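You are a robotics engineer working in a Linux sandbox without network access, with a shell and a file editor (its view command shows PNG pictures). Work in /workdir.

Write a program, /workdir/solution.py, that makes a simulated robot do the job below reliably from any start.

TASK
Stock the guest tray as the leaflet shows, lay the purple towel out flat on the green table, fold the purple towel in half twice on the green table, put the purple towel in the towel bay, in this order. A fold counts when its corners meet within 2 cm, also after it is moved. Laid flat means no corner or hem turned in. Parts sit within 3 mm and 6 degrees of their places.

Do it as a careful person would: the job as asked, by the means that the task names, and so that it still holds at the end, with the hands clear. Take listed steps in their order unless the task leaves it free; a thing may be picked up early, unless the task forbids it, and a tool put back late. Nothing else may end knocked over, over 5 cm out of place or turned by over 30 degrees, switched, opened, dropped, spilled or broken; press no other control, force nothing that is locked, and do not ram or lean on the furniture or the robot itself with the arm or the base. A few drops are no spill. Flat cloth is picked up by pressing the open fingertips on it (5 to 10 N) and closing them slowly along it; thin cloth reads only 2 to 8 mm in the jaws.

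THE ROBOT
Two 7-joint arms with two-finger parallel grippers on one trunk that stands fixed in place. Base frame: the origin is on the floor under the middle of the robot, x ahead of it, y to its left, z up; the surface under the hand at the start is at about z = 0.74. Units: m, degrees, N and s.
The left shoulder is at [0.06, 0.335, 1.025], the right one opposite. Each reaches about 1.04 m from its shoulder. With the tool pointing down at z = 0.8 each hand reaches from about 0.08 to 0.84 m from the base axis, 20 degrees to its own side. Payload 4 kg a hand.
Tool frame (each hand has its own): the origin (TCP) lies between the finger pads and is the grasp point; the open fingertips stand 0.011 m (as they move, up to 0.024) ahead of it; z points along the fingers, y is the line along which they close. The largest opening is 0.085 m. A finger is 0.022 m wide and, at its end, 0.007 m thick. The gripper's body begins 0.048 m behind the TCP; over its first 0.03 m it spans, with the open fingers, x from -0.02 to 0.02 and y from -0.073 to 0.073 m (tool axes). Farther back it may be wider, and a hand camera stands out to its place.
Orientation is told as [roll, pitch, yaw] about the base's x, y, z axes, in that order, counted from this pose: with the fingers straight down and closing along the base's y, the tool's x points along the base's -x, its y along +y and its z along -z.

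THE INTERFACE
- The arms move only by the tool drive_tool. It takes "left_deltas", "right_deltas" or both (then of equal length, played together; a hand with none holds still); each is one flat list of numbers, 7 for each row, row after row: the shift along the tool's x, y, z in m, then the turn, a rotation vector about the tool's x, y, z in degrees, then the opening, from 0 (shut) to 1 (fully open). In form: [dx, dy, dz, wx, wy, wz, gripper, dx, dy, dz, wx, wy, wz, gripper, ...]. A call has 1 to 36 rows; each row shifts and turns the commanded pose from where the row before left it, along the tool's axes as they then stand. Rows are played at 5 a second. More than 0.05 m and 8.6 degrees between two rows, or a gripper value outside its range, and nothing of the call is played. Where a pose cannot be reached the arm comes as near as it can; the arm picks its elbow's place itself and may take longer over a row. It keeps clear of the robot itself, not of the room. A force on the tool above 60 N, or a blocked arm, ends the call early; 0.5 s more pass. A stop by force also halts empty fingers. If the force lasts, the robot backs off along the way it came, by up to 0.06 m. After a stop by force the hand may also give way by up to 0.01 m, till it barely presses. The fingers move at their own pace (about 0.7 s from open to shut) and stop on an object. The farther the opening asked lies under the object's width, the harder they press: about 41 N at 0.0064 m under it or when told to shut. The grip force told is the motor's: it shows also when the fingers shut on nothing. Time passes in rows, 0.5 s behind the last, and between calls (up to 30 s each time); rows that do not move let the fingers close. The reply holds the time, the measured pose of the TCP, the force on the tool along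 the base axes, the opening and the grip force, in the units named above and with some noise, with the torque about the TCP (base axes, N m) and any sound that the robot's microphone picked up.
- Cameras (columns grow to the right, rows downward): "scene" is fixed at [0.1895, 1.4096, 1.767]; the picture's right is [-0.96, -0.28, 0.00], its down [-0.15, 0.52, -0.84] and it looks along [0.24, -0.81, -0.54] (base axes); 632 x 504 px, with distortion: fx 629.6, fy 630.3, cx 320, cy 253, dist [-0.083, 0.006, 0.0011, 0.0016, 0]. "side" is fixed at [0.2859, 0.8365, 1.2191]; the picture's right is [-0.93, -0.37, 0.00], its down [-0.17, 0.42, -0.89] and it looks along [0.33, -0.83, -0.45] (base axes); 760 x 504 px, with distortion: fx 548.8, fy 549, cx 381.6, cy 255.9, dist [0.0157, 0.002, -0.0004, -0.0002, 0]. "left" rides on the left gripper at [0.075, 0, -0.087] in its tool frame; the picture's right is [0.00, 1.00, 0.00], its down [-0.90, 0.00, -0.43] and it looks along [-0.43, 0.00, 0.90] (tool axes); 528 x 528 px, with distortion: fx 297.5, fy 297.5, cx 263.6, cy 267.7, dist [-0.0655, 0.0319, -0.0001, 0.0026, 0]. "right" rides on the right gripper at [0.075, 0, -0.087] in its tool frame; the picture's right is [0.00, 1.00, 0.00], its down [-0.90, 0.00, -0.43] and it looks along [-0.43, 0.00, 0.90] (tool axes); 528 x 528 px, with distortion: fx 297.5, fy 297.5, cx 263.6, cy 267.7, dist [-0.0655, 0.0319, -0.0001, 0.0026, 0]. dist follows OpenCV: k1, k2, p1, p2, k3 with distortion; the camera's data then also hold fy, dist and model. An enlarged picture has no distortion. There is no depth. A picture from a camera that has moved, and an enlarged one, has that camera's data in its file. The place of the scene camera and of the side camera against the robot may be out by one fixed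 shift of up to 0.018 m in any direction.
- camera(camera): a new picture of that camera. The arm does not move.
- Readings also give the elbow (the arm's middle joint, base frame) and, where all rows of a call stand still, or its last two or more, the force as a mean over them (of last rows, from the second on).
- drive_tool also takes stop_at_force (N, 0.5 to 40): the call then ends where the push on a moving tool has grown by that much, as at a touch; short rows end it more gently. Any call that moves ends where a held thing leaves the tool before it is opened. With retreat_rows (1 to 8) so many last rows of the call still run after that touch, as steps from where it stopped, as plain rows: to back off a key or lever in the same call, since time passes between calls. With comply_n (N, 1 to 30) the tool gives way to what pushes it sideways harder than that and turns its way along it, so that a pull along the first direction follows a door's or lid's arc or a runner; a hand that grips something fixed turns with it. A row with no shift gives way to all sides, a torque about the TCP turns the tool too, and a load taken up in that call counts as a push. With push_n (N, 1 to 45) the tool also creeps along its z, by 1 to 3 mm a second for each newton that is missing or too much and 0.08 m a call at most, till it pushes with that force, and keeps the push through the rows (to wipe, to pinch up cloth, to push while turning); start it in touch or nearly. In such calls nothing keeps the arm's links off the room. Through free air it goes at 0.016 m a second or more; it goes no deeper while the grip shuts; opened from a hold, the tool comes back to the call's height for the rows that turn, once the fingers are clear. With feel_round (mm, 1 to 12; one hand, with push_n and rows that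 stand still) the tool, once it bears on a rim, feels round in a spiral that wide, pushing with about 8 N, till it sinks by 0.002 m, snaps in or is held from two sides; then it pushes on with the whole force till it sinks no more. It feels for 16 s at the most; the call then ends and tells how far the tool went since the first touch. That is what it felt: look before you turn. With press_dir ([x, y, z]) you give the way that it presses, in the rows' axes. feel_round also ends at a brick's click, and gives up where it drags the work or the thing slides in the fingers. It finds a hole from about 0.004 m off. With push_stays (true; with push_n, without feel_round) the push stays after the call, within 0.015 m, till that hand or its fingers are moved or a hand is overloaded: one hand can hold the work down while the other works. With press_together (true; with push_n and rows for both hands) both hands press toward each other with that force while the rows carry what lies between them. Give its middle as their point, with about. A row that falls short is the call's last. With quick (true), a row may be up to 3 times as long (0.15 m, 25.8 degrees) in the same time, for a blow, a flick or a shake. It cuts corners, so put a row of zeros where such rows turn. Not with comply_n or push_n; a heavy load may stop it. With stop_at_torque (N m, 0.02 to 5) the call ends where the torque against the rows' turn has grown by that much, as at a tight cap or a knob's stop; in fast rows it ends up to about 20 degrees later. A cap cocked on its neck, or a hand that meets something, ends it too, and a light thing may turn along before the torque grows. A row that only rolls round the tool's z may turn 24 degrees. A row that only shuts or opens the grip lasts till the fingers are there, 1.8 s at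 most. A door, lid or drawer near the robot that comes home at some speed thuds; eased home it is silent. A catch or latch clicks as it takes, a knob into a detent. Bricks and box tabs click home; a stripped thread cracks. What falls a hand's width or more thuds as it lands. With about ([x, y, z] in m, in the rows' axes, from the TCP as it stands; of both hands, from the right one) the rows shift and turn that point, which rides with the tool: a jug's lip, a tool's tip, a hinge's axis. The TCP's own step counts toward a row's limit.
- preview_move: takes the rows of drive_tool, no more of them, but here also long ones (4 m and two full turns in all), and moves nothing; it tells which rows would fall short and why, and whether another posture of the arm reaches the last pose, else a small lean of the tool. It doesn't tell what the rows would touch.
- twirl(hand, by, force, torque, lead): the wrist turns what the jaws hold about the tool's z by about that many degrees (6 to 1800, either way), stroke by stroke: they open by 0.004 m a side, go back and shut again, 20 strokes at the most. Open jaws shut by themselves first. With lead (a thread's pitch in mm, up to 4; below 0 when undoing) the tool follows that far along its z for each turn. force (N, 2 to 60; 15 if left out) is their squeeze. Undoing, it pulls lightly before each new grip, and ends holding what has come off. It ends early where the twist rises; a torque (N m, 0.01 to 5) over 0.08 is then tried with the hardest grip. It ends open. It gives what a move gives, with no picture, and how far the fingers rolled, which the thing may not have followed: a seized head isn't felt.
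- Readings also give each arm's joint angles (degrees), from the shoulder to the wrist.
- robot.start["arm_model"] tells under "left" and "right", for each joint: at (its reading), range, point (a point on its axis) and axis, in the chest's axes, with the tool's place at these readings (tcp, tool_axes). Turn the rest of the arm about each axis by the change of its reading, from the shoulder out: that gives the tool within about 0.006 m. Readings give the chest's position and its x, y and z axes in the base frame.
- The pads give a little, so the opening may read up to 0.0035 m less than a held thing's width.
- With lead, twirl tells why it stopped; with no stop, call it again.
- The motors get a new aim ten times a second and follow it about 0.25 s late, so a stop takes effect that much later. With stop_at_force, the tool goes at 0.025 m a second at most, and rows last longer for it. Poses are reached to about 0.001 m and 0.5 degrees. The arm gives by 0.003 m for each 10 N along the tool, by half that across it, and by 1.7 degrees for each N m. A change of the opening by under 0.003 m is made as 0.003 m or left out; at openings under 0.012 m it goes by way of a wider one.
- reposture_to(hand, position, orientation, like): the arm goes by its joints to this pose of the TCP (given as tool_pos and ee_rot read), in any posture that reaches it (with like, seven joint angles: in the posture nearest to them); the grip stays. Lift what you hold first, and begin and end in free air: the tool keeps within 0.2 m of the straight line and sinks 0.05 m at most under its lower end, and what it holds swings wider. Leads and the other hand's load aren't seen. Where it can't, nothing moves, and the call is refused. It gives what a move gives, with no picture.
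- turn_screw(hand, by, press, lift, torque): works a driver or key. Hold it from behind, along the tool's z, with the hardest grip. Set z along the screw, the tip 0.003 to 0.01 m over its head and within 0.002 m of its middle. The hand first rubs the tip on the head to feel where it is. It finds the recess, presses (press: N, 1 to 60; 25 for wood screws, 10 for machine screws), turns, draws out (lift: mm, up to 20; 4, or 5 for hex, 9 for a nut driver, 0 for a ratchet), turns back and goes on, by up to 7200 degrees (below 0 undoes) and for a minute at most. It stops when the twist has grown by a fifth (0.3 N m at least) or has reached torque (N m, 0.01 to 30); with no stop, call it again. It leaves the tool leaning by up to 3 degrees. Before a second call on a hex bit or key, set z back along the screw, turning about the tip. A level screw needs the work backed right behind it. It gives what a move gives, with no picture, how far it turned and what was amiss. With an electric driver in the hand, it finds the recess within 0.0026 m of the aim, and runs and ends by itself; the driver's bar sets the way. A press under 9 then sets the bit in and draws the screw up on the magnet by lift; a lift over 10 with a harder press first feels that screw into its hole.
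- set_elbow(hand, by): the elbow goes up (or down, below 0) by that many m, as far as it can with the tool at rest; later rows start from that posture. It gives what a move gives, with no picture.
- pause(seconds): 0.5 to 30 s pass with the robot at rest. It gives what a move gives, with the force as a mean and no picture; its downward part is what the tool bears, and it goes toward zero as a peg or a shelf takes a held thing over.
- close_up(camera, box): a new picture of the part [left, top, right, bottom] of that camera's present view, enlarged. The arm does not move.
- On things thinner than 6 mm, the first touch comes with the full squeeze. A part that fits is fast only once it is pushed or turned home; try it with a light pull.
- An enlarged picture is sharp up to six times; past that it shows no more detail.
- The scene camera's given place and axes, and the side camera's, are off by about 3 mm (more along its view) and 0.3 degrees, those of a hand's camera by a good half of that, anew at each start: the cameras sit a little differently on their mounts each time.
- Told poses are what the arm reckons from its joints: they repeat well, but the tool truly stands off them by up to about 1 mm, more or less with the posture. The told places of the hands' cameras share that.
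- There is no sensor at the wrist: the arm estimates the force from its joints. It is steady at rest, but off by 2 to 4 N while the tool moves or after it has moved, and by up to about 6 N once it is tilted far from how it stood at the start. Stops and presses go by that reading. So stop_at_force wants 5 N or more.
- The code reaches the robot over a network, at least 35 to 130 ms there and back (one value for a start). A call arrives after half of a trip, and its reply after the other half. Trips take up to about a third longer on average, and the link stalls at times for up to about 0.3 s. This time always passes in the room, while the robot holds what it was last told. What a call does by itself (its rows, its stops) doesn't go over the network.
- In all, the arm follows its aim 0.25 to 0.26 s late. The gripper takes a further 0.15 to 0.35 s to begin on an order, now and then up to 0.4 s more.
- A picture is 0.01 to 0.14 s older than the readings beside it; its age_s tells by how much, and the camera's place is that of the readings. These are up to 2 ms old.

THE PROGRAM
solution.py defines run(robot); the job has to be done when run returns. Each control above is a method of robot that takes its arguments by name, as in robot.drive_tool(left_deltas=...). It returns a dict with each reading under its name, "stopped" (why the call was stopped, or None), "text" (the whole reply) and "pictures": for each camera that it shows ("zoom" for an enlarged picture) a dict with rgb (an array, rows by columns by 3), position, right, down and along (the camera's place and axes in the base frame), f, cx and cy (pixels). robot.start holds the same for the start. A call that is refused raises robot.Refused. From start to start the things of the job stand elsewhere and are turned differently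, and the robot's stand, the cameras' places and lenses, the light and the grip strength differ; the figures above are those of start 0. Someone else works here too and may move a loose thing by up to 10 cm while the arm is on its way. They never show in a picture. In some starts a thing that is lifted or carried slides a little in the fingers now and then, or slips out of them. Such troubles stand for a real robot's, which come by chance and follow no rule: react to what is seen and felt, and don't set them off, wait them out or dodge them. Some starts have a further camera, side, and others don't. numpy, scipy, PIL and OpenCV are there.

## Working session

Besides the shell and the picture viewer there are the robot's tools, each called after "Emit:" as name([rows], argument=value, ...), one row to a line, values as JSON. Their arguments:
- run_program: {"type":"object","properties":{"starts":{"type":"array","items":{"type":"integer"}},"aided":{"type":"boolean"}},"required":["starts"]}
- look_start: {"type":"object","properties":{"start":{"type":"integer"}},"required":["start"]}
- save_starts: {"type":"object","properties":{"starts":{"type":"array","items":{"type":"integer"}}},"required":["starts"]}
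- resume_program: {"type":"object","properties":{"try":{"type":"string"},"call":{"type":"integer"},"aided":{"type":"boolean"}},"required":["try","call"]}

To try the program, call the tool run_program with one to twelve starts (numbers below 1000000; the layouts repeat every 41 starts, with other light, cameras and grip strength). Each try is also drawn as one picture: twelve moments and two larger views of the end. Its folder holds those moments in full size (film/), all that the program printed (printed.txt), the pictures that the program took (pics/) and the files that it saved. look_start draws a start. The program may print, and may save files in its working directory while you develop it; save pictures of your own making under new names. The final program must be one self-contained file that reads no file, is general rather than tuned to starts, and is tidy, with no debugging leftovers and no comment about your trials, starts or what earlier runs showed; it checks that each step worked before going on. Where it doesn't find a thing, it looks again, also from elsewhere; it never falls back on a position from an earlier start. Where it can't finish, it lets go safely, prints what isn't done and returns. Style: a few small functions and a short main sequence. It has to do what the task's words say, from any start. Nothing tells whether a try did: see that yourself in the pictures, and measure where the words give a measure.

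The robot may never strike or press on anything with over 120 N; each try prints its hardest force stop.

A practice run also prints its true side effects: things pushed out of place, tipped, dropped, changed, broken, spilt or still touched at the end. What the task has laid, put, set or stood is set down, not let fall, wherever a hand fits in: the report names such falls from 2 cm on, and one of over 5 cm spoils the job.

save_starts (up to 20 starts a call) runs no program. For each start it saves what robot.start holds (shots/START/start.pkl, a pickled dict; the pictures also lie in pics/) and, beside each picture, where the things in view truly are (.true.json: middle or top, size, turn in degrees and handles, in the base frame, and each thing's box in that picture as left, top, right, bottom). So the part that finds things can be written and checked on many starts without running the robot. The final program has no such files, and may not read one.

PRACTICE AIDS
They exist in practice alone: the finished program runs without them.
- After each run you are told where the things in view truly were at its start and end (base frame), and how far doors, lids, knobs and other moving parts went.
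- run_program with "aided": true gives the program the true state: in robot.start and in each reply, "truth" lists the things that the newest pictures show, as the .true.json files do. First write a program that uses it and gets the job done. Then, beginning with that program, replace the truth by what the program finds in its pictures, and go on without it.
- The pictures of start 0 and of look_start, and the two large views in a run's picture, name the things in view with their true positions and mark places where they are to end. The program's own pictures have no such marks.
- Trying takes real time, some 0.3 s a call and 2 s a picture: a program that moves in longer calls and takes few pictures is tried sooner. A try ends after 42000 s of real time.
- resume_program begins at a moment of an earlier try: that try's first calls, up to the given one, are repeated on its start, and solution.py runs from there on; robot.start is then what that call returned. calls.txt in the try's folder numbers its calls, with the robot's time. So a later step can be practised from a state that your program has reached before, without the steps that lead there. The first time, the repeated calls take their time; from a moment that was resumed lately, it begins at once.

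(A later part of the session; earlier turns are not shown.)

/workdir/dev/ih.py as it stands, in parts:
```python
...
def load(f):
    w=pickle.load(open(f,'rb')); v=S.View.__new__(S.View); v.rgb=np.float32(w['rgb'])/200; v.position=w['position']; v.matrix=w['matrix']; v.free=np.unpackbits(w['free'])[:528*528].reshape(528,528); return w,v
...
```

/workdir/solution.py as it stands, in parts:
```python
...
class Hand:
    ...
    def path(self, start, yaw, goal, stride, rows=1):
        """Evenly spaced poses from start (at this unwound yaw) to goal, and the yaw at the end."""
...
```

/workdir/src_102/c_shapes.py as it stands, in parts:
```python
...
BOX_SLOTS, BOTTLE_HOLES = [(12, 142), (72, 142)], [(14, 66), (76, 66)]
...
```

Emit:
run_program(starts=[1341,1317,1318,1319,1320,1321,1322,1323,1324,1325,1326,1327], aided=false)

```text
start 1341: the program ran to its end; ended at 651 s after 320 calls; force stops 0; side effects: none; picture: runs/102_start1341/film.png
truly, at the start (base frame, m): guest tray middle [0.461, -0.354, 0.753], turned 20.0 degrees; green rinsing cup middle [0.483, 0.431, 0.784], turned -80.0 degrees; green cup lid middle [0.394, 0.416, 0.761], turned -80.0 degrees; shampoo bottle middle [0.581, 0.331, 0.79], turned -80.0 degrees; body wash bottle middle [0.512, 0.319, 0.79], turned -80.0 degrees; white soap dish middle [0.308, 0.445, 0.756], turned -72.0 degrees; yellow soap bar middle [0.43, 0.321, 0.759], turned -80.0 degrees; toothbrush box middle [0.563, 0.465, 0.827], turned -80.0 degrees; toothbrush box middle [0.573, 0.406, 0.827], turned -80.0 degrees; purple towel middle [0.486, 0.049, 0.754], its own corners [[0.629, 0.153, 0.743], [0.392, 0.234, 0.744], [0.355, -0.055, 0.743], [0.544, -0.134, 0.758]], 63% lying open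; green table top [0.67, 0.05, 0.74], turned -90.0 degrees; towel bay top [0.485, -0.42, 0.745], turned 20.0 degrees; grey parts board middle [0.457, 0.371, 0.753], turned -80.0 degrees; leaflet middle [0.807, -0.011, 0.873], turned -106.0 degrees
truly, at the end (base frame, m): guest tray middle [0.461, -0.354, 0.753], turned 20.0 degrees; green rinsing cup middle [0.357, -0.248, 0.791], turned -88.0 degrees; green cup lid middle [0.357, -0.249, 0.836], turned -98.0 degrees; shampoo bottle middle [0.452, -0.287, 0.788], turned 21.0 degrees; body wash bottle middle [0.509, -0.266, 0.788], turned 19.0 degrees; white soap dish middle [0.384, -0.311, 0.769], turned 20.0 degrees; yellow soap bar middle [0.384, -0.312, 0.776], turned -160.0 degrees; toothbrush box middle [0.48, -0.197, 0.825], turned -160.0 degrees; toothbrush box middle [0.424, -0.216, 0.825], turned -160.0 degrees; purple towel middle [0.486, -0.437, 0.76], its own corners [[0.447, -0.536, 0.759], [0.445, -0.531, 0.765], [0.442, -0.534, 0.748], [0.445, -0.536, 0.753]], 26% lying open; green table top [0.67, 0.05, 0.74], turned -90.0 degrees; towel bay top [0.485, -0.42, 0.745], turned 20.0 degrees; grey parts board middle [0.457, 0.371, 0.753], turned -80.0 degrees
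truly, parts that move: brown carton left bottom flap turns from 90 (shut) to 0 (open) degrees: 0 at the start, 0 to 0 on the way, 0 at the end; brown carton front bottom flap turns from 90 (shut) to 0 (open) degrees: 0 at the start, 0 to 0 on the way, 0 at the end; brown carton back bottom flap turns from 90 (shut) to 0 (open) degrees: 0 at the start, 0 to 0 on the way, 0 at the end

start 1317: the program ran to its end; ended at 654 s after 336 calls; force stops 0; side effects: none; picture: runs/102_start1317/film.png
truly, at the start (base frame, m): guest tray middle [0.642, -0.515, 0.753], turned 14.0 degrees; green rinsing cup middle [0.568, 0.348, 0.784], turned -94.0 degrees; green cup lid middle [0.478, 0.355, 0.761], turned -94.0 degrees; shampoo bottle middle [0.639, 0.227, 0.79], turned -94.0 degrees; body wash bottle middle [0.569, 0.233, 0.79], turned -94.0 degrees; white soap dish middle [0.376, 0.197, 0.755], turned 112.0 degrees; yellow soap bar middle [0.491, 0.253, 0.759], turned -94.0 degrees; toothbrush box middle [0.654, 0.362, 0.827], turned -94.0 degrees; toothbrush box middle [0.65, 0.302, 0.827], turned -94.0 degrees; purple towel middle [0.581, -0.08, 0.754], its own corners [[0.712, 0.039, 0.743], [0.466, 0.093, 0.744], [0.463, -0.199, 0.743], [0.659, -0.255, 0.758]], 63% lying open; green table top [0.72, -0.05, 0.74], turned -90.0 degrees; towel bay top [0.659, -0.583, 0.745], turned 14.0 degrees; grey parts board middle [0.529, 0.296, 0.753], turned -94.0 degrees
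truly, at the end (base frame, m): guest tray middle [0.642, -0.515, 0.753], turned 14.0 degrees; green rinsing cup middle [0.549, -0.4, 0.791], turned -91.0 degrees; green cup lid middle [0.549, -0.4, 0.836], turned -99.0 degrees; shampoo bottle middle [0.638, -0.447, 0.788], turned 15.0 degrees; body wash bottle middle [0.698, -0.432, 0.788], turned 14.0 degrees; white soap dish middle [0.569, -0.465, 0.769], turned 14.0 degrees; yellow soap bar middle [0.569, -0.465, 0.776], turned -166.0 degrees; toothbrush box middle [0.677, -0.36, 0.825], turned -166.0 degrees; toothbrush box middle [0.618, -0.375, 0.825], turned -166.0 degrees; purple towel middle [0.653, -0.582, 0.761], its own corners [[0.61, -0.677, 0.759], [0.609, -0.673, 0.765], [0.613, -0.684, 0.748], [0.612, -0.68, 0.754]], 25% lying open; green table top [0.72, -0.05, 0.74], turned -90.0 degrees; towel bay top [0.659, -0.582, 0.745], turned 14.0 degrees; grey parts board middle [0.529, 0.296, 0.753], turned -94.0 degrees
Trouble: stopped in row 8 (left hand): the held thing left the tool; the commanded pose is now the measured one

start 1318: the program ran to its end; ended at 683 s after 341 calls; force stops 0; side effects: none; picture: runs/102_start1318/film.png
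truly, at the start (base frame, m): guest tray middle [0.564, -0.446, 0.753], turned -89.0 degrees; green rinsing cup middle [0.519, 0.276, 0.784], turned -92.0 degrees; green cup lid middle [0.429, 0.279, 0.761], turned -92.0 degrees; shampoo bottle middle [0.595, 0.158, 0.79], turned -92.0 degrees; body wash bottle middle [0.525, 0.161, 0.79], turned -92.0 degrees; white soap dish middle [0.325, 0.218, 0.755], turned 37.0 degrees; yellow soap bar middle [0.445, 0.179, 0.759], turned -92.0 degrees; toothbrush box middle [0.605, 0.293, 0.827], turned -92.0 degrees; toothbrush box middle [0.603, 0.233, 0.827], turned -92.0 degrees; purple towel middle [0.503, -0.072, 0.754], its own corners [[0.658, 0.013, 0.743], [0.428, 0.121, 0.746], [0.36, -0.159, 0.743], [0.538, -0.26, 0.758]], 63% lying open; green table top [0.67, -0.1, 0.74], turned -90.0 degrees; towel bay top [0.494, -0.447, 0.745], turned -89.0 degrees; grey parts board middle [0.482, 0.222, 0.753], turned -92.0 degrees
truly, at the end (base frame, m): guest tray middle [0.563, -0.445, 0.753], turned -89.0 degrees; green rinsing cup middle [0.698, -0.382, 0.791], turned -149.0 degrees; green cup lid middle [0.697, -0.381, 0.836], turned -123.0 degrees; shampoo bottle middle [0.631, -0.458, 0.788], turned -89.0 degrees; body wash bottle middle [0.63, -0.521, 0.788], turned -89.0 degrees; white soap dish middle [0.629, -0.387, 0.769], turned -89.0 degrees; yellow soap bar middle [0.629, -0.387, 0.776], turned -89.0 degrees; toothbrush box middle [0.707, -0.515, 0.825], turned -89.0 degrees; toothbrush box middle [0.706, -0.456, 0.825], turned -89.0 degrees; purple towel middle [0.485, -0.447, 0.76], its own corners [[0.419, -0.536, 0.753], [0.424, -0.531, 0.765], [0.421, -0.525, 0.748], [0.431, -0.537, 0.751]],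 27% lying open; green table top [0.67, -0.1, 0.74], turned -90.0 degrees; towel bay top [0.493, -0.446, 0.745], turned -89.0 degrees; grey parts board middle [0.482, 0.222, 0.753], turned -92.0 degrees
truly, parts that move: brown carton left bottom flap turns from 90 (shut) to 0 (open) degrees: 0 at the start, 0 to 0 on the way, 0 at the end; brown carton front bottom flap turns from 90 (shut) to 0 (open) degrees: 0 at the start, 0 to 0 on the way, 0 at the end; brown carton back bottom flap turns from 90 (shut) to 0 (open) degrees: 0 at the start, 0 to 0 on the way, 0 at the end; brown carton right bottom flap turns from 90 (shut) to 0 (open) degrees: -0 at the start, -0 to -0 on the way, -0 at the end
Trouble: the fingers missed the lid

start 1319: the program ran to its end; ended at 709 s after 358 calls; force stops 0; side effects: none; picture: runs/102_start1319/film.png
truly, at the start (base frame, m): guest tray middle [0.641, -0.508, 0.753], turned -83.0 degrees; green rinsing cup middle [0.601, 0.313, 0.784], turned -91.0 degrees; green cup lid middle [0.413, 0.34, 0.76], turned 119.0 degrees; shampoo bottle middle [0.68, 0.197, 0.79], turned -91.0 degrees; body wash bottle middle [0.61, 0.198, 0.79], turned -91.0 degrees; white soap dish middle [0.411, 0.223, 0.755], turned 164.0 degrees; yellow soap bar middle [0.53, 0.214, 0.759], turned -91.0 degrees; toothbrush box middle [0.687, 0.332, 0.827], turned -91.0 degrees; toothbrush box middle [0.686, 0.272, 0.827], turned -91.0 degrees; purple towel middle [0.634, -0.106, 0.754], its own corners [[0.732, 0.041, 0.743], [0.481, 0.035, 0.744], [0.547, -0.25, 0.743], [0.752, -0.257, 0.758]], 61% lying open; green table top [0.77, -0.1, 0.74], turned -90.0 degrees; towel bay top [0.572, -0.516, 0.745], turned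 -83.0 degrees; grey parts board middle [0.566, 0.258, 0.753], turned -91.0 degrees
truly, at the end (base frame, m): guest tray middle [0.641, -0.508, 0.753], turned -83.0 degrees; green rinsing cup middle [0.767, -0.43, 0.791], turned -128.0 degrees; green cup lid middle [0.767, -0.431, 0.836], turned 77.0 degrees; shampoo bottle middle [0.708, -0.514, 0.788], turned -84.0 degrees; body wash bottle middle [0.716, -0.575, 0.788], turned -84.0 degrees; white soap dish middle [0.699, -0.442, 0.769], turned 97.0 degrees; yellow soap bar middle [0.7, -0.443, 0.776], turned -83.0 degrees; toothbrush box middle [0.791, -0.561, 0.825], turned -83.0 degrees; toothbrush box middle [0.784, -0.502, 0.825], turned -83.0 degrees; purple towel middle [0.568, -0.514, 0.759], its own corners [[0.504, -0.601, 0.759], [0.51, -0.602, 0.765], [0.505, -0.6, 0.748], [0.506, -0.601, 0.754]], 26% lying open; green table top [0.77, -0.1, 0.74], turned -90.0 degrees; towel bay top [0.572, -0.517, 0.745], turned -83.0 degrees; grey parts board middle [0.566, 0.258, 0.753], turned -91.0 degrees
truly, parts that move: brown carton left bottom flap turns from 90 (shut) to 0 (open) degrees: 0 at the start, 0 to 0 on the way, 0 at the end; brown carton front bottom flap turns from 90 (shut) to 0 (open) degrees: 0 at the start, 0 to 0 on the way, 0 at the end; brown carton back bottom flap turns from 90 (shut) to 0 (open) degrees: 0 at the start, 0 to 0 on the way, 0 at the end; brown carton right bottom flap turns from 90 (shut) to 0 (open) degrees: -0 at the start, -0 to -0 on the way, -0 at the end
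Trouble: stopped in row 14 (right hand): the held thing left the tool; the commanded pose is now the measured one

start 1320: the program ran to its end; ended at 785 s after 387 calls; force stops 0; side effects: none; picture: runs/102_start1320/film.png
truly, at the start (base frame, m): guest tray middle [0.616, -0.453, 0.753], turned -64.0 degrees; green rinsing cup middle [0.541, 0.354, 0.784], turned -84.0 degrees; green cup lid middle [0.364, 0.344, 0.761], turned -94.0 degrees; shampoo bottle middle [0.634, 0.249, 0.79], turned -84.0 degrees; body wash bottle middle [0.564, 0.241, 0.79], turned -84.0 degrees; white soap dish middle [0.398, 0.264, 0.756], turned -7.0 degrees; yellow soap bar middle [0.483, 0.247, 0.759], turned -84.0 degrees; toothbrush box middle [0.624, 0.384, 0.827], turned -84.0 degrees; toothbrush box middle [0.63, 0.324, 0.827], turned -84.0 degrees; purple towel middle [0.608, -0.024, 0.754], its own corners [[0.738, 0.095, 0.743], [0.493, 0.149, 0.744], [0.49, -0.143, 0.743], [0.687, -0.199, 0.758]], 63% lying open; green table top [0.72, -0.05, 0.74], turned -90.0 degrees; towel bay top [0.553, -0.484, 0.745], turned -64.0 degrees; grey parts board middle [0.513, 0.296, 0.753], turned -84.0 degrees
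truly, at the end (base frame, m): guest tray middle [0.615, -0.453, 0.753], turned -64.0 degrees; green rinsing cup middle [0.71, -0.338, 0.791], turned -108.0 degrees; green cup lid middle [0.71, -0.339, 0.836], turned -114.0 degrees; shampoo bottle middle [0.682, -0.436, 0.788], turned -64.0 degrees; body wash bottle middle [0.709, -0.492, 0.788], turned -61.0 degrees; white soap dish middle [0.649, -0.372, 0.769], turned -64.0 degrees; yellow soap bar middle [0.648, -0.372, 0.776], turned -64.0 degrees; toothbrush box middle [0.774, -0.455, 0.825], turned -64.0 degrees; toothbrush box middle [0.748, -0.402, 0.825], turned -64.0 degrees; purple towel middle [0.55, -0.483, 0.76], its own corners [[0.509, -0.581, 0.759], [0.51, -0.583, 0.767], [0.509, -0.577, 0.748], [0.513, -0.586, 0.753]], 26% lying open; green table top [0.72, -0.05, 0.74], turned -90.0 degrees; towel bay top [0.553, -0.484, 0.745], turned -64.0 degrees; grey parts board middle [0.513, 0.296, 0.753], turned -84.0 degrees
Trouble: stopped in row 10 (left hand): the held thing left the tool; the commanded pose is now the measured one
Trouble: stopped in row 10 (right hand): the held thing left the tool; the commanded pose is now the measured one
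Trouble: stopped in row 7 (left hand): the held thing left the tool; the commanded pose is now the measured one

start 1321: the program ran to its end; ended at 701 s after 333 calls; force stops 0; side effects: none; picture: runs/102_start1321/film.png
truly, at the start (base frame, m): guest tray middle [0.661, -0.552, 0.753], turned -48.0 degrees; green rinsing cup middle [0.602, 0.295, 0.784], turned -87.0 degrees; green cup lid middle [0.424, 0.295, 0.761], turned 144.0 degrees; shampoo bottle middle [0.688, 0.185, 0.79], turned -87.0 degrees; body wash bottle middle [0.618, 0.181, 0.79], turned -87.0 degrees; white soap dish middle [0.412, 0.186, 0.755], turned 143.0 degrees; yellow soap bar middle [0.538, 0.191, 0.759], turned -87.0 degrees; toothbrush box middle [0.685, 0.32, 0.827], turned -87.0 degrees; toothbrush box middle [0.689, 0.26, 0.827], turned -87.0 degrees; purple towel middle [0.599, -0.118, 0.754], its own corners [[0.756, -0.036, 0.743], [0.533, 0.079, 0.744], [0.454, -0.202, 0.743], [0.629, -0.307, 0.758]], 63% lying open; green table top [0.77, -0.1, 0.74], turned -90.0 degrees; towel bay top [0.609, -0.599, 0.745], turned -48.0 degrees; grey parts board middle [0.57, 0.238, 0.753], turned -87.0 degrees
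truly, at the end (base frame, m): guest tray middle [0.661, -0.552, 0.753], turned -48.0 degrees; green rinsing cup middle [0.719, -0.415, 0.791], turned -84.0 degrees; green cup lid middle [0.718, -0.416, 0.836], turned 142.0 degrees; shampoo bottle middle [0.719, -0.518, 0.788], turned -47.0 degrees; body wash bottle middle [0.761, -0.564, 0.788], turned -48.0 degrees; white soap dish middle [0.67, -0.464, 0.769], turned 132.0 degrees; yellow soap bar middle [0.671, -0.465, 0.776], turned -48.0 degrees; toothbrush box middle [0.773, -0.465, 0.825], turned -48.0 degrees; toothbrush box middle [0.814, -0.51, 0.825], turned 132.0 degrees; purple towel middle [0.606, -0.603, 0.758], its own corners [[0.611, -0.715, 0.757], [0.607, -0.708, 0.766], [0.605, -0.71, 0.748], [0.6, -0.71, 0.754]], 26% lying open; green table top [0.77, -0.1, 0.74], turned -90.0 degrees; towel bay top [0.609, -0.599, 0.745], turned -48.0 degrees; grey parts board middle [0.57, 0.238, 0.753], turned -87.0 degrees

start 1322: the program ran to its end; ended at 572 s after 287 calls; force stops 0; side effects: none; picture: runs/102_start1322/film.png
truly, at the start (base frame, m): guest tray middle [0.731, -0.587, 0.753], turned 29.0 degrees; green rinsing cup middle [0.409, 0.241, 0.784], turned 68.0 degrees; green cup lid middle [0.501, 0.226, 0.761], turned -89.0 degrees; shampoo bottle middle [0.674, 0.116, 0.79], turned -89.0 degrees; body wash bottle middle [0.604, 0.114, 0.79], turned -89.0 degrees; white soap dish middle [0.42, 0.127, 0.756], turned -46.0 degrees; yellow soap bar middle [0.524, 0.127, 0.759], turned -89.0 degrees; toothbrush box middle [0.675, 0.251, 0.827], turned -89.0 degrees; toothbrush box middle [0.677, 0.191, 0.827], turned -89.0 degrees; purple towel middle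 [0.646, -0.116, 0.754], its own corners [[0.778, 0.001, 0.743], [0.534, 0.058, 0.744], [0.526, -0.233, 0.743], [0.722, -0.293, 0.758]], 63% lying open; green table top [0.77, -0.15, 0.74], turned -90.0 degrees; towel bay top [0.765, -0.649, 0.745], turned 29.0 degrees; grey parts board middle [0.557, 0.173, 0.753], turned -89.0 degrees
truly, at the end (base frame, m): guest tray middle [0.731, -0.587, 0.753], turned 29.0 degrees; green rinsing cup middle [0.613, -0.499, 0.791], turned 70.0 degrees; green cup lid middle [0.612, -0.498, 0.836], turned -91.0 degrees; shampoo bottle middle [0.712, -0.522, 0.788], turned 31.0 degrees; body wash bottle middle [0.766, -0.493, 0.788], turned 30.0 degrees; white soap dish middle [0.649, -0.558, 0.769], turned -151.0 degrees; yellow soap bar middle [0.65, -0.559, 0.776], turned -151.0 degrees; toothbrush box middle [0.673, -0.457, 0.825], turned -151.0 degrees; toothbrush box middle [0.726, -0.428, 0.825], turned -151.0 degrees; purple towel middle [0.761, -0.649, 0.759], its own corners [[0.733, -0.753, 0.758], [0.728, -0.754, 0.764], [0.729, -0.748, 0.748], [0.734, -0.753, 0.752]], 26% lying open; green table top [0.77, -0.15, 0.74], turned -90.0 degrees; towel bay top [0.765, -0.648, 0.745], turned 29.0 degrees; grey parts board middle [0.557, 0.173, 0.753], turned -89.0 degrees
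truly, parts that move: brown carton left bottom flap turns from 90 (shut) to 0 (open) degrees: 0 at the start, 0 to 0 on the way, 0 at the end; brown carton front bottom flap turns from 90 (shut) to 0 (open) degrees: 0 at the start, 0 to 0 on the way, 0 at the end; brown carton back bottom flap turns from 90 (shut) to 0 (open) degrees: 0 at the start, 0 to 0 on the way, 0 at the end

start 1323: the program ran to its end; ended at 756 s after 381 calls; force stops 0; side effects: none; picture: runs/102_start1323/film.png
truly, at the start (base frame, m): guest tray middle [0.508, -0.523, 0.753], turned -51.0 degrees; green rinsing cup middle [0.511, 0.314, 0.784], turned -91.0 degrees; green cup lid middle [0.421, 0.315, 0.761], turned -91.0 degrees; shampoo bottle middle [0.283, 0.321, 0.755], turned -89.0 degrees; body wash bottle middle [0.519, 0.199, 0.79], turned -91.0 degrees; white soap dish middle [0.327, 0.177, 0.756], turned -108.0 degrees; yellow soap bar middle [0.44, 0.215, 0.759], turned -91.0 degrees; toothbrush box middle [0.596, 0.333, 0.827], turned -91.0 degrees; toothbrush box middle [0.595, 0.273, 0.827], turned -91.0 degrees; purple towel middle [0.489, -0.127, 0.754], its own corners [[0.636, -0.029, 0.743], [0.401, 0.061, 0.744], [0.355, -0.228, 0.743], [0.541, -0.312, 0.758]], 63% lying open; green table top [0.67, -0.1, 0.74], turned -90.0 degrees; towel bay top [0.453, -0.567, 0.745], turned -51.0 degrees; grey parts board middle [0.475, 0.259, 0.753], turned -91.0 degrees
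truly, at the end (base frame, m): guest tray middle [0.508, -0.523, 0.753], turned -51.0 degrees; green rinsing cup middle [0.573, -0.39, 0.791], turned -104.0 degrees; green cup lid middle [0.574, -0.39, 0.836], turned -101.0 degrees; shampoo bottle middle [0.568, -0.492, 0.788], turned -51.0 degrees; body wash bottle middle [0.606, -0.54, 0.788], turned -52.0 degrees; white soap dish middle [0.522, -0.437, 0.769], turned 129.0 degrees; yellow soap bar middle [0.522, -0.436, 0.776], turned -51.0 degrees; toothbrush box middle [0.663, -0.489, 0.825], turned 129.0 degrees; toothbrush box middle [0.625, -0.443, 0.825], turned 129.0 degrees; purple towel middle [0.45, -0.561, 0.761], its own corners [[0.341, -0.561, 0.755], [0.347, -0.559, 0.768], [0.347, -0.559, 0.748], [0.348, -0.548, 0.753]], 25% lying open; green table top [0.67, -0.1, 0.74], turned -90.0 degrees; towel bay top [0.453, -0.567, 0.745], turned -51.0 degrees; grey parts board middle [0.475, 0.259, 0.753], turned -91.0 degrees
truly, parts that move: brown carton front bottom flap turns from 90 (shut) to 0 (open) degrees: 0 at the start, 0 to 0 on the way, 0 at the end
Trouble: stopped in row 7 (left hand): the held thing left the tool; the commanded pose is now the measured one

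start 1324: the program ran to its end; ended at 718 s after 359 calls; force stops 0; side effects: none; picture: runs/102_start1324/film.png
truly, at the start (base frame, m): guest tray middle [0.674, -0.571, 0.753], turned -46.0 degrees; green rinsing cup middle [0.428, 0.313, 0.784], turned 43.0 degrees; green cup lid middle [0.509, 0.303, 0.761], turned -99.0 degrees; shampoo bottle middle [0.658, 0.163, 0.79], turned -99.0 degrees; body wash bottle middle [0.589, 0.174, 0.79], turned -99.0 degrees; white soap dish middle [0.434, 0.214, 0.756], turned -99.0 degrees; yellow soap bar middle [0.513, 0.201, 0.759], turned -99.0 degrees; toothbrush box middle [0.685, 0.295, 0.827], turned -99.0 degrees; toothbrush box middle [0.675, 0.236, 0.827], turned -99.0 degrees; purple towel middle [0.6, -0.079, 0.754], its own corners [[0.735, 0.035, 0.743], [0.492, 0.099, 0.744], [0.477, -0.192, 0.743], [0.671, -0.257, 0.758]], 62% lying open; green table top [0.77, -0.1, 0.74], turned -90.0 degrees; towel bay top [0.624, -0.619, 0.745], turned -46.0 degrees; grey parts board middle [0.554, 0.24, 0.753], turned -99.0 degrees; dried plum tin middle [0.463, -0.29, 0.561], turned -90.0 degrees
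truly, at the end (base frame, m): guest tray middle [0.674, -0.571, 0.753], turned -46.0 degrees; green rinsing cup middle [0.727, -0.432, 0.791], turned 89.0 degrees; green cup lid middle [0.727, -0.433, 0.836], turned -100.0 degrees; shampoo bottle middle [0.731, -0.535, 0.788], turned -45.0 degrees; body wash bottle middle [0.773, -0.579, 0.788], turned -43.0 degrees; white soap dish middle [0.682, -0.483, 0.769], turned 134.0 degrees; yellow soap bar middle [0.68, -0.483, 0.776], turned -46.0 degrees; toothbrush box middle [0.785, -0.48, 0.825], turned -46.0 degrees; toothbrush box middle [0.826, -0.524, 0.825], turned 134.0 degrees; purple towel middle [0.625, -0.625, 0.757], its own corners [[0.626, -0.738, 0.755], [0.62, -0.729, 0.765], [0.613, -0.73, 0.748], [0.614, -0.73, 0.754]], 26% lying open; green table top [0.77, -0.1, 0.74], turned -90.0 degrees; towel bay top [0.624, -0.619, 0.745], turned -46.0 degrees; grey parts board middle [0.554, 0.24, 0.753], turned -99.0 degrees
truly, parts that move: brown carton left bottom flap turns from 90 (shut) to 0 (open) degrees: 0 at the start, 0 to 0 on the way, 0 at the end; brown carton front bottom flap turns from 90 (shut) to 0 (open) degrees: 0 at the start, 0 to 0 on the way, 0 at the end; brown carton left wall turns from 90 (shut) to 0 (open) degrees: 2 at the start, 2 to 2 on the way, 2 at the end; brown carton back bottom flap turns from 90 (shut) to 0 (open) degrees: 0 at the start, 0 to 0 on the way, 0 at the end; brown carton right bottom flap turns from 90 (shut) to 0 (open) degrees: -0 at the start, -0 to -0 on the way, -0 at the end; brown carton back wall turns from 90 (shut) to 0 (open) degrees: 178 at the start, 178 to 178 on the way, 178 at the end; brown carton right wall turns from 90 (shut) to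 0 (open) degrees: 2 at the start, 2 to 2 on the way, 2 at the end
Trouble: stopped in row 7 (right hand): the held thing left the tool; the commanded pose is now the measured one

start 1325: the program ran to its end; ended at 670 s after 341 calls; force stops 0; side effects: none; picture: runs/102_start1325/film.png
truly, at the start (base frame, m): guest tray middle [0.686, -0.429, 0.753], turned 78.0 degrees; green rinsing cup middle [0.351, 0.398, 0.782], turned 171.0 degrees; green cup lid middle [0.462, 0.383, 0.761], turned -93.0 degrees; shampoo bottle middle [0.688, 0.241, 0.783], turned 0.0 degrees; body wash bottle middle [0.556, 0.263, 0.79], turned -93.0 degrees; white soap dish middle [0.371, 0.283, 0.756], turned -18.0 degrees; yellow soap bar middle [0.477, 0.282, 0.759], turned -93.0 degrees; toothbrush box middle [0.638, 0.394, 0.827], turned -93.0 degrees; toothbrush box middle [0.635, 0.334, 0.827], turned -93.0 degrees; purple towel middle [0.582, -0.002, 0.754], its own corners [[0.696, 0.133, 0.743], [0.446, 0.155, 0.744], [0.48, -0.135, 0.743], [0.682, -0.166, 0.758]], 62% lying open; green table top [0.72, 0.0, 0.74], turned -90.0 degrees; towel bay top [0.755, -0.443, 0.745], turned 78.0 degrees; grey parts board middle [0.514, 0.325, 0.753], turned -93.0 degrees; dried plum tin middle [0.413, -0.19, 0.561], turned -90.0 degrees; leaflet middle [0.867, 0.029, 0.873], turned -77.0 degrees
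truly, at the end (base frame, m): guest tray middle [0.686, -0.428, 0.753], turned 78.0 degrees; green rinsing cup middle [0.542, -0.46, 0.791], turned -171.0 degrees; green cup lid middle [0.542, -0.46, 0.836], turned -106.0 degrees; shampoo bottle middle [0.625, -0.4, 0.788], turned 78.0 degrees; body wash bottle middle [0.638, -0.341, 0.788], turned 78.0 degrees; white soap dish middle [0.61, -0.471, 0.769], turned -102.0 degrees; yellow soap bar middle [0.61, -0.471, 0.776], turned -102.0 degrees; toothbrush box middle [0.55, -0.387, 0.825], turned -102.0 degrees; toothbrush box middle [0.57, -0.33, 0.825], turned -102.0 degrees; purple towel middle [0.754, -0.442, 0.76], its own corners [[0.806, -0.53, 0.759], [0.809, -0.539, 0.766], [0.806, -0.534, 0.748], [0.812, -0.53, 0.753]], 27% lying open; green table top [0.72, 0.0, 0.74], turned -90.0 degrees; towel bay top [0.755, -0.443, 0.745], turned 78.0 degrees; grey parts board middle [0.514, 0.325, 0.753], turned -93.0 degrees
truly, parts that move: brown carton left bottom flap turns from 90 (shut) to 0 (open) degrees: 0 at the start, 0 to 0 on the way, 0 at the end; brown carton front bottom flap turns from 90 (shut) to 0 (open) degrees: 0 at the start, 0 to 0 on the way, 0 at the end; brown carton right bottom flap turns from 90 (shut) to 0 (open) degrees: -0 at the start, -0 to -0 on the way, -0 at the end; brown carton back bottom flap turns from 90 (shut) to 0 (open) degrees: 0 at the start, 0 to 0 on the way, 0 at the end

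start 1326: the program ran to its end; ended at 726 s after 375 calls; force stops 0; side effects: none; picture: runs/102_start1326/film.png
truly, at the start (base frame, m): guest tray middle [0.658, -0.42, 0.753], turned -7.0 degrees; green rinsing cup middle [0.595, 0.429, 0.784], turned -94.0 degrees; green cup lid middle [0.506, 0.435, 0.761], turned -94.0 degrees; shampoo bottle middle [0.423, 0.468, 0.79], turned -126.0 degrees; body wash bottle middle [0.597, 0.313, 0.79], turned -94.0 degrees; white soap dish middle [0.412, 0.344, 0.756], turned -172.0 degrees; yellow soap bar middle [0.518, 0.334, 0.759], turned -94.0 degrees; toothbrush box middle [0.682, 0.443, 0.827], turned -94.0 degrees; toothbrush box middle [0.677, 0.383, 0.827], turned -94.0 degrees; purple towel middle [0.626, 0.078, 0.754], its own corners [[0.759, 0.194, 0.743], [0.515, 0.253, 0.744], [0.505, -0.038, 0.743], [0.7, -0.099, 0.758]], 63% lying open; green table top [0.77, 0.05, 0.74], turned -90.0 degrees; towel bay top [0.649, -0.489, 0.745], turned -7.0 degrees; grey parts board middle [0.556, 0.377, 0.753], turned -94.0 degrees
truly, at the end (base frame, m): guest tray middle [0.658, -0.42, 0.753], turned -7.0 degrees; green rinsing cup middle [0.613, -0.279, 0.791], turned -104.0 degrees; green cup lid middle [0.613, -0.279, 0.836], turned -99.0 degrees; shampoo bottle middle [0.68, -0.355, 0.788], turned -7.0 degrees; body wash bottle middle [0.742, -0.363, 0.788], turned -8.0 degrees; white soap dish middle [0.609, -0.347, 0.769], turned 173.0 degrees; yellow soap bar middle [0.609, -0.348, 0.776], turned -7.0 degrees; toothbrush box middle [0.746, -0.287, 0.825], turned 173.0 degrees; toothbrush box middle [0.686, -0.28, 0.825], turned 173.0 degrees; purple towel middle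 [0.648, -0.489, 0.761], its own corners [[0.563, -0.559, 0.755], [0.57, -0.556, 0.766], [0.567, -0.555, 0.748], [0.561, -0.549, 0.753]], 25% lying open; green table top [0.77, 0.05, 0.74], turned -90.0 degrees; towel bay top [0.649, -0.489, 0.745], turned -7.0 degrees; grey parts board middle [0.556, 0.377, 0.753], turned -94.0 degrees
truly, parts that move: brown carton left bottom flap turns from 90 (shut) to 0 (open) degrees: 0 at the start, 0 to 0 on the way, 0 at the end; brown carton front bottom flap turns from 90 (shut) to 0 (open) degrees: 0 at the start, 0 to 0 on the way, 0 at the end; brown carton right bottom flap turns from 90 (shut) to 0 (open) degrees: -0 at the start, -0 to -0 on the way, -0 at the end; brown carton back bottom flap turns from 90 (shut) to 0 (open) degrees: 0 at the start, 0 to 0 on the way, 0 at the end
Trouble: stopped in row 8 (left hand): the held thing left the tool; the commanded pose is now the measured one
Trouble: stopped in row 14 (right hand): the held thing left the tool; the commanded pose is now the measured one
Trouble: stopped in row 16 (left hand): the held thing left the tool; the commanded pose is now the measured one

start 1327: the program ran to its end; ended at 713 s after 346 calls; force stops 0; side effects: none; picture: runs/102_start1327/film.png
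truly, at the start (base frame, m): guest tray middle [0.744, -0.578, 0.753], turned 39.0 degrees; green rinsing cup middle [0.608, 0.287, 0.784], turned -90.0 degrees; green cup lid middle [0.518, 0.288, 0.761], turned -90.0 degrees; shampoo bottle middle [0.687, 0.171, 0.79], turned -90.0 degrees; body wash bottle middle [0.617, 0.172, 0.79], turned -90.0 degrees; white soap dish middle [0.407, 0.177, 0.754], turned 158.0 degrees; yellow soap bar middle [0.432, 0.306, 0.759], turned -104.0 degrees; toothbrush box middle [0.693, 0.306, 0.827], turned -90.0 degrees; toothbrush box middle [0.692, 0.246, 0.827], turned -90.0 degrees; purple towel middle [0.582, -0.121, 0.754], its own corners [[0.709, 0.002, 0.743], [0.462, 0.048, 0.744], [0.468, -0.244, 0.743], [0.666, -0.294, 0.758]], 62% lying open; green table top [0.77, -0.1, 0.74], turned -90.0 degrees; towel bay top [0.788, -0.633, 0.745], turned 39.0 degrees
truly, at the end (base frame, m): guest tray middle [0.745, -0.578, 0.753], turned 39.0 degrees; green rinsing cup middle [0.612, -0.513, 0.791], turned -103.0 degrees; green cup lid middle [0.613, -0.513, 0.836], turned -99.0 degrees; shampoo bottle middle [0.714, -0.518, 0.788], turned 39.0 degrees; body wash bottle middle [0.763, -0.479, 0.788], turned 39.0 degrees; white soap dish middle [0.658, -0.564, 0.769], turned 39.0 degrees; yellow soap bar middle [0.659, -0.564, 0.776], turned -142.0 degrees; toothbrush box middle [0.665, -0.46, 0.825], turned -141.0 degrees; toothbrush box middle [0.711, -0.423, 0.825], turned -141.0 degrees; purple towel middle [0.792, -0.639, 0.759], its own corners [[0.769, -0.747, 0.757], [0.776, -0.74, 0.766], [0.767, -0.744, 0.748], [0.776, -0.746, 0.753]], 27% lying open; green table top [0.77, -0.1, 0.74], turned -90.0 degrees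; towel bay top [0.788, -0.633, 0.745], turned 39.0 degrees; grey parts board middle [0.572, 0.232, 0.753], turned -90.0 degrees
```

```bash
cd /workdir && sed -n 84,92p src/c_shapes.py && cat > dev/m102.py <<'EOF'
import sys,numpy as np
sys.path.insert(0,'/workdir')
import solution as S
# tray(x,y,yaw), cup, lid, shampoo(yaw), wash(yaw), dish(yaw), soap(yaw), box(yaw), box(yaw), bay, towel middle, corners
R={1341:((461,-354,20),(357,-248),(357,-249),(452,-287,21),(509,-266,19),(384,-311,20),(384,-312,-160),(480,-197,-160),(424,-216,-160),(485,-420),(486,-437),[(447,-536,759),(445,-531,765),(442,-534,748),(445,-536,753)]),
1317:((642,-515,14),(549,-400),(549,-400),(638,-447,15),(698,-432,14),(569,-465,14),(569,-465,-166),(677,-360,-166),(618,-375,-166),(659,-582),(653,-582),[(610,-677,759),(609,-673,765),(613,-684,748),(612,-680,754)]),
1318:((563,-445,-89),(698,-382),(697,-381),(631,-458,-89),(630,-521,-89),(629,-387,-89),(629,-387,-89),(707,-515,-89),(706,-456,-89),(493,-446),(485,-447),[(419,-536,753),(424,-531,765),(421,-525,748),(431,-537,751)]),
1319:((641,-508,-83),(767,-430),(767,-431),(708,-514,-84),(716,-575,-84),(699,-442,97),(700,-443,-83),(791,-561,-83),(784,-502,-83),(572,-517),(568,-514),[(504,-601,759),(510,-602,765),(505,-600,748),(506,-601,754)]),
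1320:((615,-453,-64),(710,-338),(710,-339),(682,-436,-64),(709,-492,-61),(649,-372,-64),(648,-372,-64),(774,-455,-64),(748,-402,-64),(553,-484),(550,-483),[(509,-581,759),(510,-583,767),(509,-577,748),(513,-586,753)]),
1321:((661,-552,-48),(719,-415),(718,-416),(719,-518,-47),(761,-564,-48),(670,-464,132),(671,-465,-48),(773,-465,-48),(814,-510,132),(609,-599),(606,-603),[(611,-715,757),(607,-708,766),(605,-710,748),(600,-710,754)]),
1322:((731,-587,29),(613,-499),(612,-498),(712,-522,31),(766,-493,30),(649,-558,-151),(650,-559,-151),(673,-457,-151),(726,-428,-151),(765,-648),(761,-649),[(733,-753,758),(728,-754,764),(729,-748,748),(734,-753,752)]),
1323:((508,-523,-51),(573,-390),(574,-390),(568,-492,-51),(606,-540,-52),(522,-437,129),(522,-436,-51),(663,-489,129),(625,-443,129),(453,-567),(450,-561),[(341,-561,755),(347,-559,768),(347,-559,748),(348,-548,753)]),
1324:((674,-571,-46),(727,-432),(727,-433),(731,-535,-45),(773,-579,-43),(682,-483,134),(680,-483,-46),(785,-480,-46),(826,-524,134),(624,-619),(625,-625),[(626,-738,755),(620,-729,765),(613,-730,748),(614,-730,754)]),
1325:((686,-428,78),(542,-460),(542,-460),(625,-400,78),(638,-341,78),(610,-471,-102),(610,-471,-102),(550,-387,-102),(570,-330,-102),(755,-443),(754,-442),[(806,-530,759),(809,-539,766),(806,-534,748),(812,-530,753)]),
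1326:((658,-420,-7),(613,-279),(613,-279),(680,-355,-7),(742,-363,-8),(609,-347,173),(609,-348,-7),(746,-287,173),(686,-280,173),(649,-489),(648,-489),[(563,-559,755),(570,-556,766),(567,-555,748),(561,-549,753)]),
1327:((745,-578,39),(612,-513),(613,-513),(714,-518,39),(763,-479,39),(658,-564,39),(659,-564,-142),(665,-460,-141),(711,-423,-141),(788,-633),(792,-639),[(769,-747,757),(776,-740,766),(767,-744,748),(776,-746,753)])}
def check(R):
  for s,(t,cup,lid,sh,bw,dish,soap,b1,b2,bay,mid,q) in R.items():
    a=np.radians(t[2]); M=np.array([[np.cos(a),-np.sin(a)],[np.sin(a),np.cos(a)]])
    at=lambda p:np.array(t[:2])+M@p
    d=lambda p,seat:np.linalg.norm(np.array(p[:2])-at(seat))
    off=[d(cup,S.CUP_HOLE),d(lid,S.CUP_HOLE),d(sh,S.BOTTLE_HOLES[0]),d(bw,S.BOTTLE_HOLES[1]),d(dish,S.DISH_RECESS),d(soap,S.DISH_RECESS)]+[min(d(b,x) for x in S.BOX_SLOTS) for b in (b1,b2)]
    yaw=[abs((p[2]-t[2]+180)%360-180) for p in (sh,bw)]+[abs((p[2]-t[2]+90)%180-90) for p in (dish,soap,b1,b2)]
    q=np.array(q,float); D=np.linalg.norm(q[:,None,:2]-q[None,:,:2],axis=-1).max(); D3=np.linalg.norm(q[:,None]-q[None],axis=-1).max()
    print(s,'parts off',np.round(off,1),'max yaw',max(yaw),'| corners plan %.0f, 3-D %.0f'%(D,D3),'| towel from bay %.0f'%np.linalg.norm(np.subtract(mid,bay)),'corner in bay',abs((q[:,:2]-bay)@M).max().round())
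if __name__=='__main__': check(R)
EOF
python3 dev/m102.py; python3 - <<'EOF'
import cv2,numpy as np,glob
ims=[]
for d in sorted(glob.glob('/workdir/runs/102_start*')):
    f=[p for p in sorted(glob.glob(d+'/pics/*_right.png'))][-2]
    im=cv2.resize(cv2.imread(f)[:420],(400,318)); cv2.putText(im,d[-4:],(4,16),0,0.6,(255,255,255),2); ims.append(im)
cv2.imwrite('/workdir/view/c.png',np.vstack([np.hstack(ims[i:i+4]) for i in range(0,12,4)]))
EOF
```

```text
TRAY_TOP = 26
CUP_HOLE, DISH_RECESS, BAY = (-62, 135), (-58, 66), (0, -70)
BOX_SLOTS, BOTTLE_HOLES = [(12, 142), (72, 142)], [(14, 66), (76, 66)]
TRAY = Shape([prism(210, 350, 0.5, 0, TRAY_TOP)],
             [ring(57.6, TRAY_TOP, CUP_HOLE), loop(75.6, 51.6, 0, TRAY_TOP, DISH_RECESS), loop(198, 198, 0, TRAY_TOP, BAY)]
             + [loop(25.6, 19.6, 0, TRAY_TOP, at) for at in BOX_SLOTS]
             + [ring(31.5, TRAY_TOP, at) for at in BOTTLE_HOLES], ((15, 58), (0.2, 0.85), (0.15, 1.1)), 360,
             [prism(210, 350, 0, 0, 5)] + [prism(*size, 0, 0, TRAY_TOP, at) for size, at in [
1341 parts off [0.6 0.8 0.5 0.8 0.8 0.2 1.1 0.5] max yaw 1 | corners plan 5, 3-D 18 | towel from bay 17 corner in bay 96.0
1317 parts off [1.  1.  1.7 1.9 0.8 0.8 0.5 1.5] max yaw 1 | corners plan 12, 3-D 21 | towel from bay 6 corner in bay 88.0
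1318 parts off [1.7 0.4 1.8 1.2 1.5 1.5 0.9 1.7] max yaw 0 | corners plan 16, 3-D 18 | towel from bay 8 corner in bay 90.0
1319 parts off [0.4 1.1 0.3 0.5 0.6 0.8 1.2 0.8] max yaw 1 | corners plan 6, 3-D 18 | towel from bay 5 corner in bay 78.0
1320 parts off [0.8 1.2 1.7 1.4 0.1 0.9 0.5 0.5] max yaw 3 | corners plan 10, 3-D 20 | towel from bay 3 corner in bay 82.0
1321 parts off [1.  1.9 0.5 0.3 1.4 0.4 1.8 0.9] max yaw 1 | corners plan 12, 3-D 18 | towel from bay 5 corner in bay 88.0
1322 parts off [1.7 1.2 0.9 0.8 0.9 2.4 0.3 0.9] max yaw 2 | corners plan 7, 3-D 17 | towel from bay 4 corner in bay 84.0
1323 parts off [0.9 0.2 0.4 1.2 1.  0.9 0.9 0.9] max yaw 1 | corners plan 15, 3-D 20 | towel from bay 7 corner in bay 83.0
1324 parts off [1.2 1.1 0.3 1.5 0.9 1.3 1.1 0.2] max yaw 3 | corners plan 15, 3-D 18 | towel from bay 6 corner in bay 87.0
1325 parts off [1.1 1.1 0.9 1.3 0.6 0.6 0.5 8.2] max yaw 0 | corners plan 9, 3-D 19 | towel from bay 1 corner in bay 83.0
1326 parts off [0.6 0.6 1.2 0.9 0.7 0.8 1.1 1.3] max yaw 1 | corners plan 11, 3-D 18 | towel from bay 1 corner in bay 80.0
1327 parts off [0.9 1.5 0.4 0.5 0.9 1.  0.1 0.9] max yaw 1 | corners plan 10, 3-D 21 | towel from bay 7 corner in bay 87.0
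```

View /workdir/view/c.png

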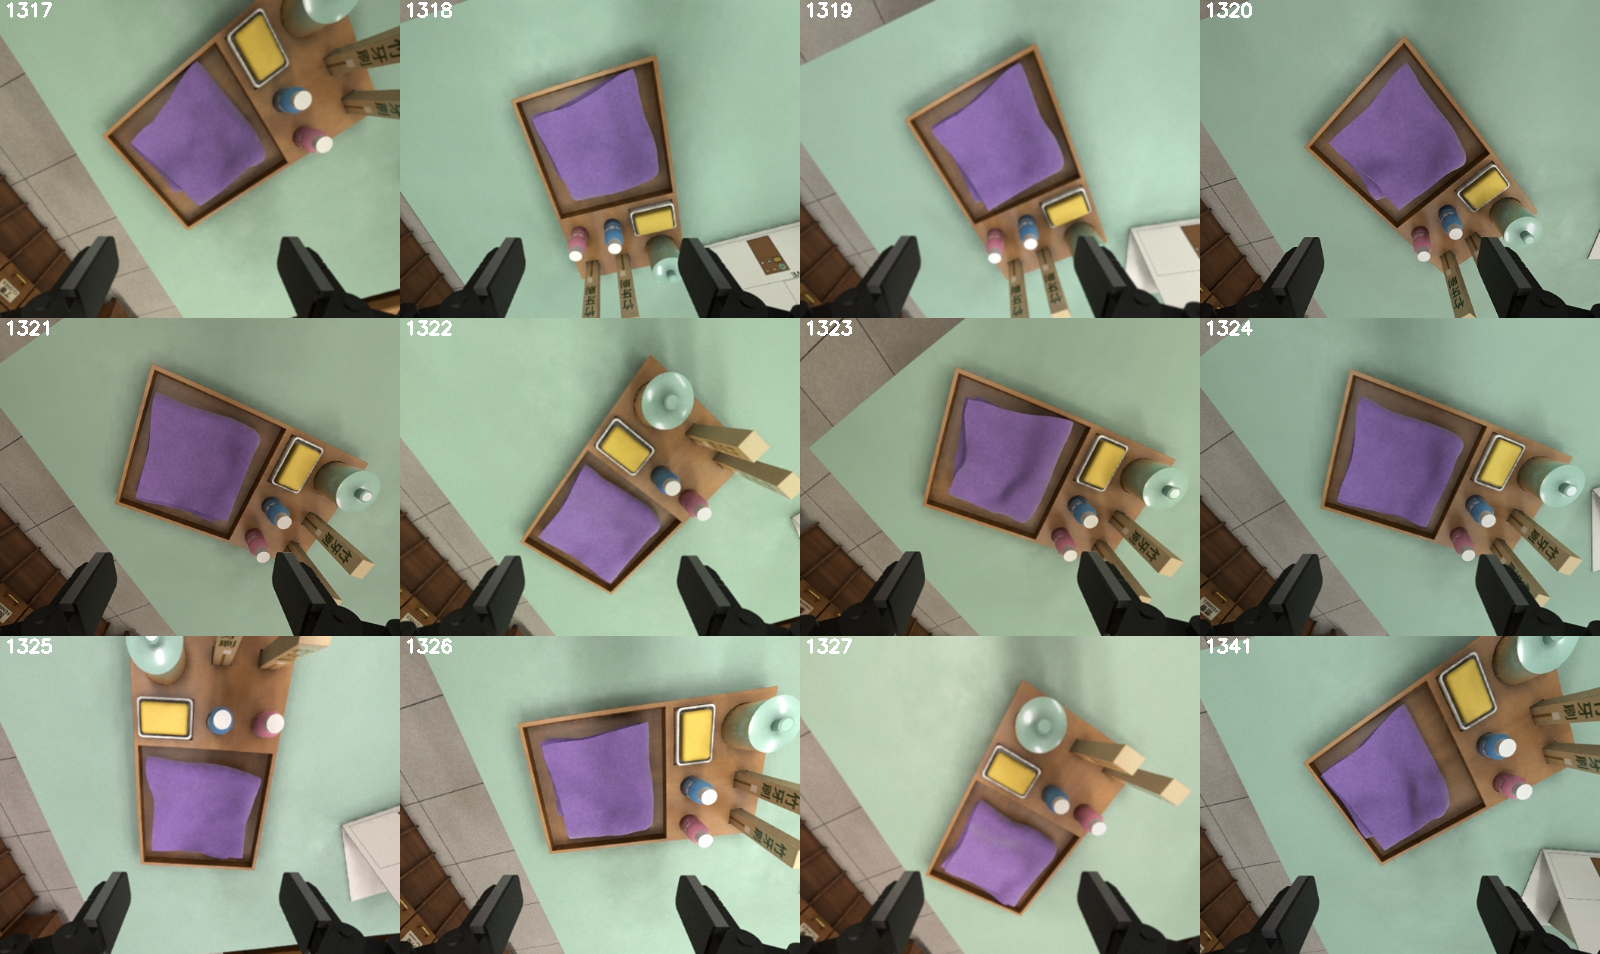

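```bash
cd /workdir && ls runs/102_start1325/film && python3 - <<'EOF'
import cv2,numpy as np,glob,json
d='/workdir/runs/102_start1325/pics/'
a=np.radians(78); M=np.array([[np.cos(a),-np.sin(a),0],[np.sin(a),np.cos(a),0],[0,0,1]]); T=np.array([0.686,-0.428,0.74])
ims=[]
for f in sorted(glob.glob(d+'*_right.png')):
    j=json.load(open(f[:-3]+'json')); R=np.array([j['right'],j['down'],j['along']])
    def px(p):
        c=R@(T+M@(np.array(p)/1000)-j['position']); return np.array([j['f']*c[0]/c[2]+j['cx'],j['f']*c[1]/c[2]+j['cy']]),c[2]
    (u,z),(v,z2)=px((72,142,165)),px((72,142,26))
    if min(z,z2)>0.05 and z2<0.5 and all(20<x<508 for x in (*u,*v)) and int(f.split('/')[-1][:3])>110:
        im=cv2.imread(f); c=(u+v)/2; h=max(abs(u-v).max()*0.8,50); s=160/h
        o=cv2.warpAffine(im,np.float32([[s,0,160-c[0]*s],[0,s,160-c[1]*s]]),(320,320),flags=cv2.INTER_CUBIC)
        for x0 in (12,72):
            q=np.array([(px((x0+dx,142+dy,165))[0]-c)*s+160 for dx,dy in((-12,-9),(12,-9),(12,9),(-12,9))]); cv2.polylines(o,[np.int32(q)],True,(0,0,255),1)
        cv2.putText(o,f.split('/')[-1][:3],(4,16),0,0.6,(255,255,255),2); ims.append(o)
print(len(ims)); ims=[ims[i] for i in np.unique(np.linspace(0,len(ims)-1,20).round().astype(int))]; ims+=[ims[0]*0]*(-len(ims)%5)
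cv2.imwrite('/workdir/view/c.png',np.vstack([np.hstack(ims[i:i+5]) for i in range(0,len(ims),5)]))
EOF
```

```text
00_0s.png
01_48s.png
02_79s.png
03_108s.png
04_138s.png
05_180s.png
06_230s.png
07_293s.png
08_367s.png
09_454s.png
10_562s.png
11_670s.png
22
```

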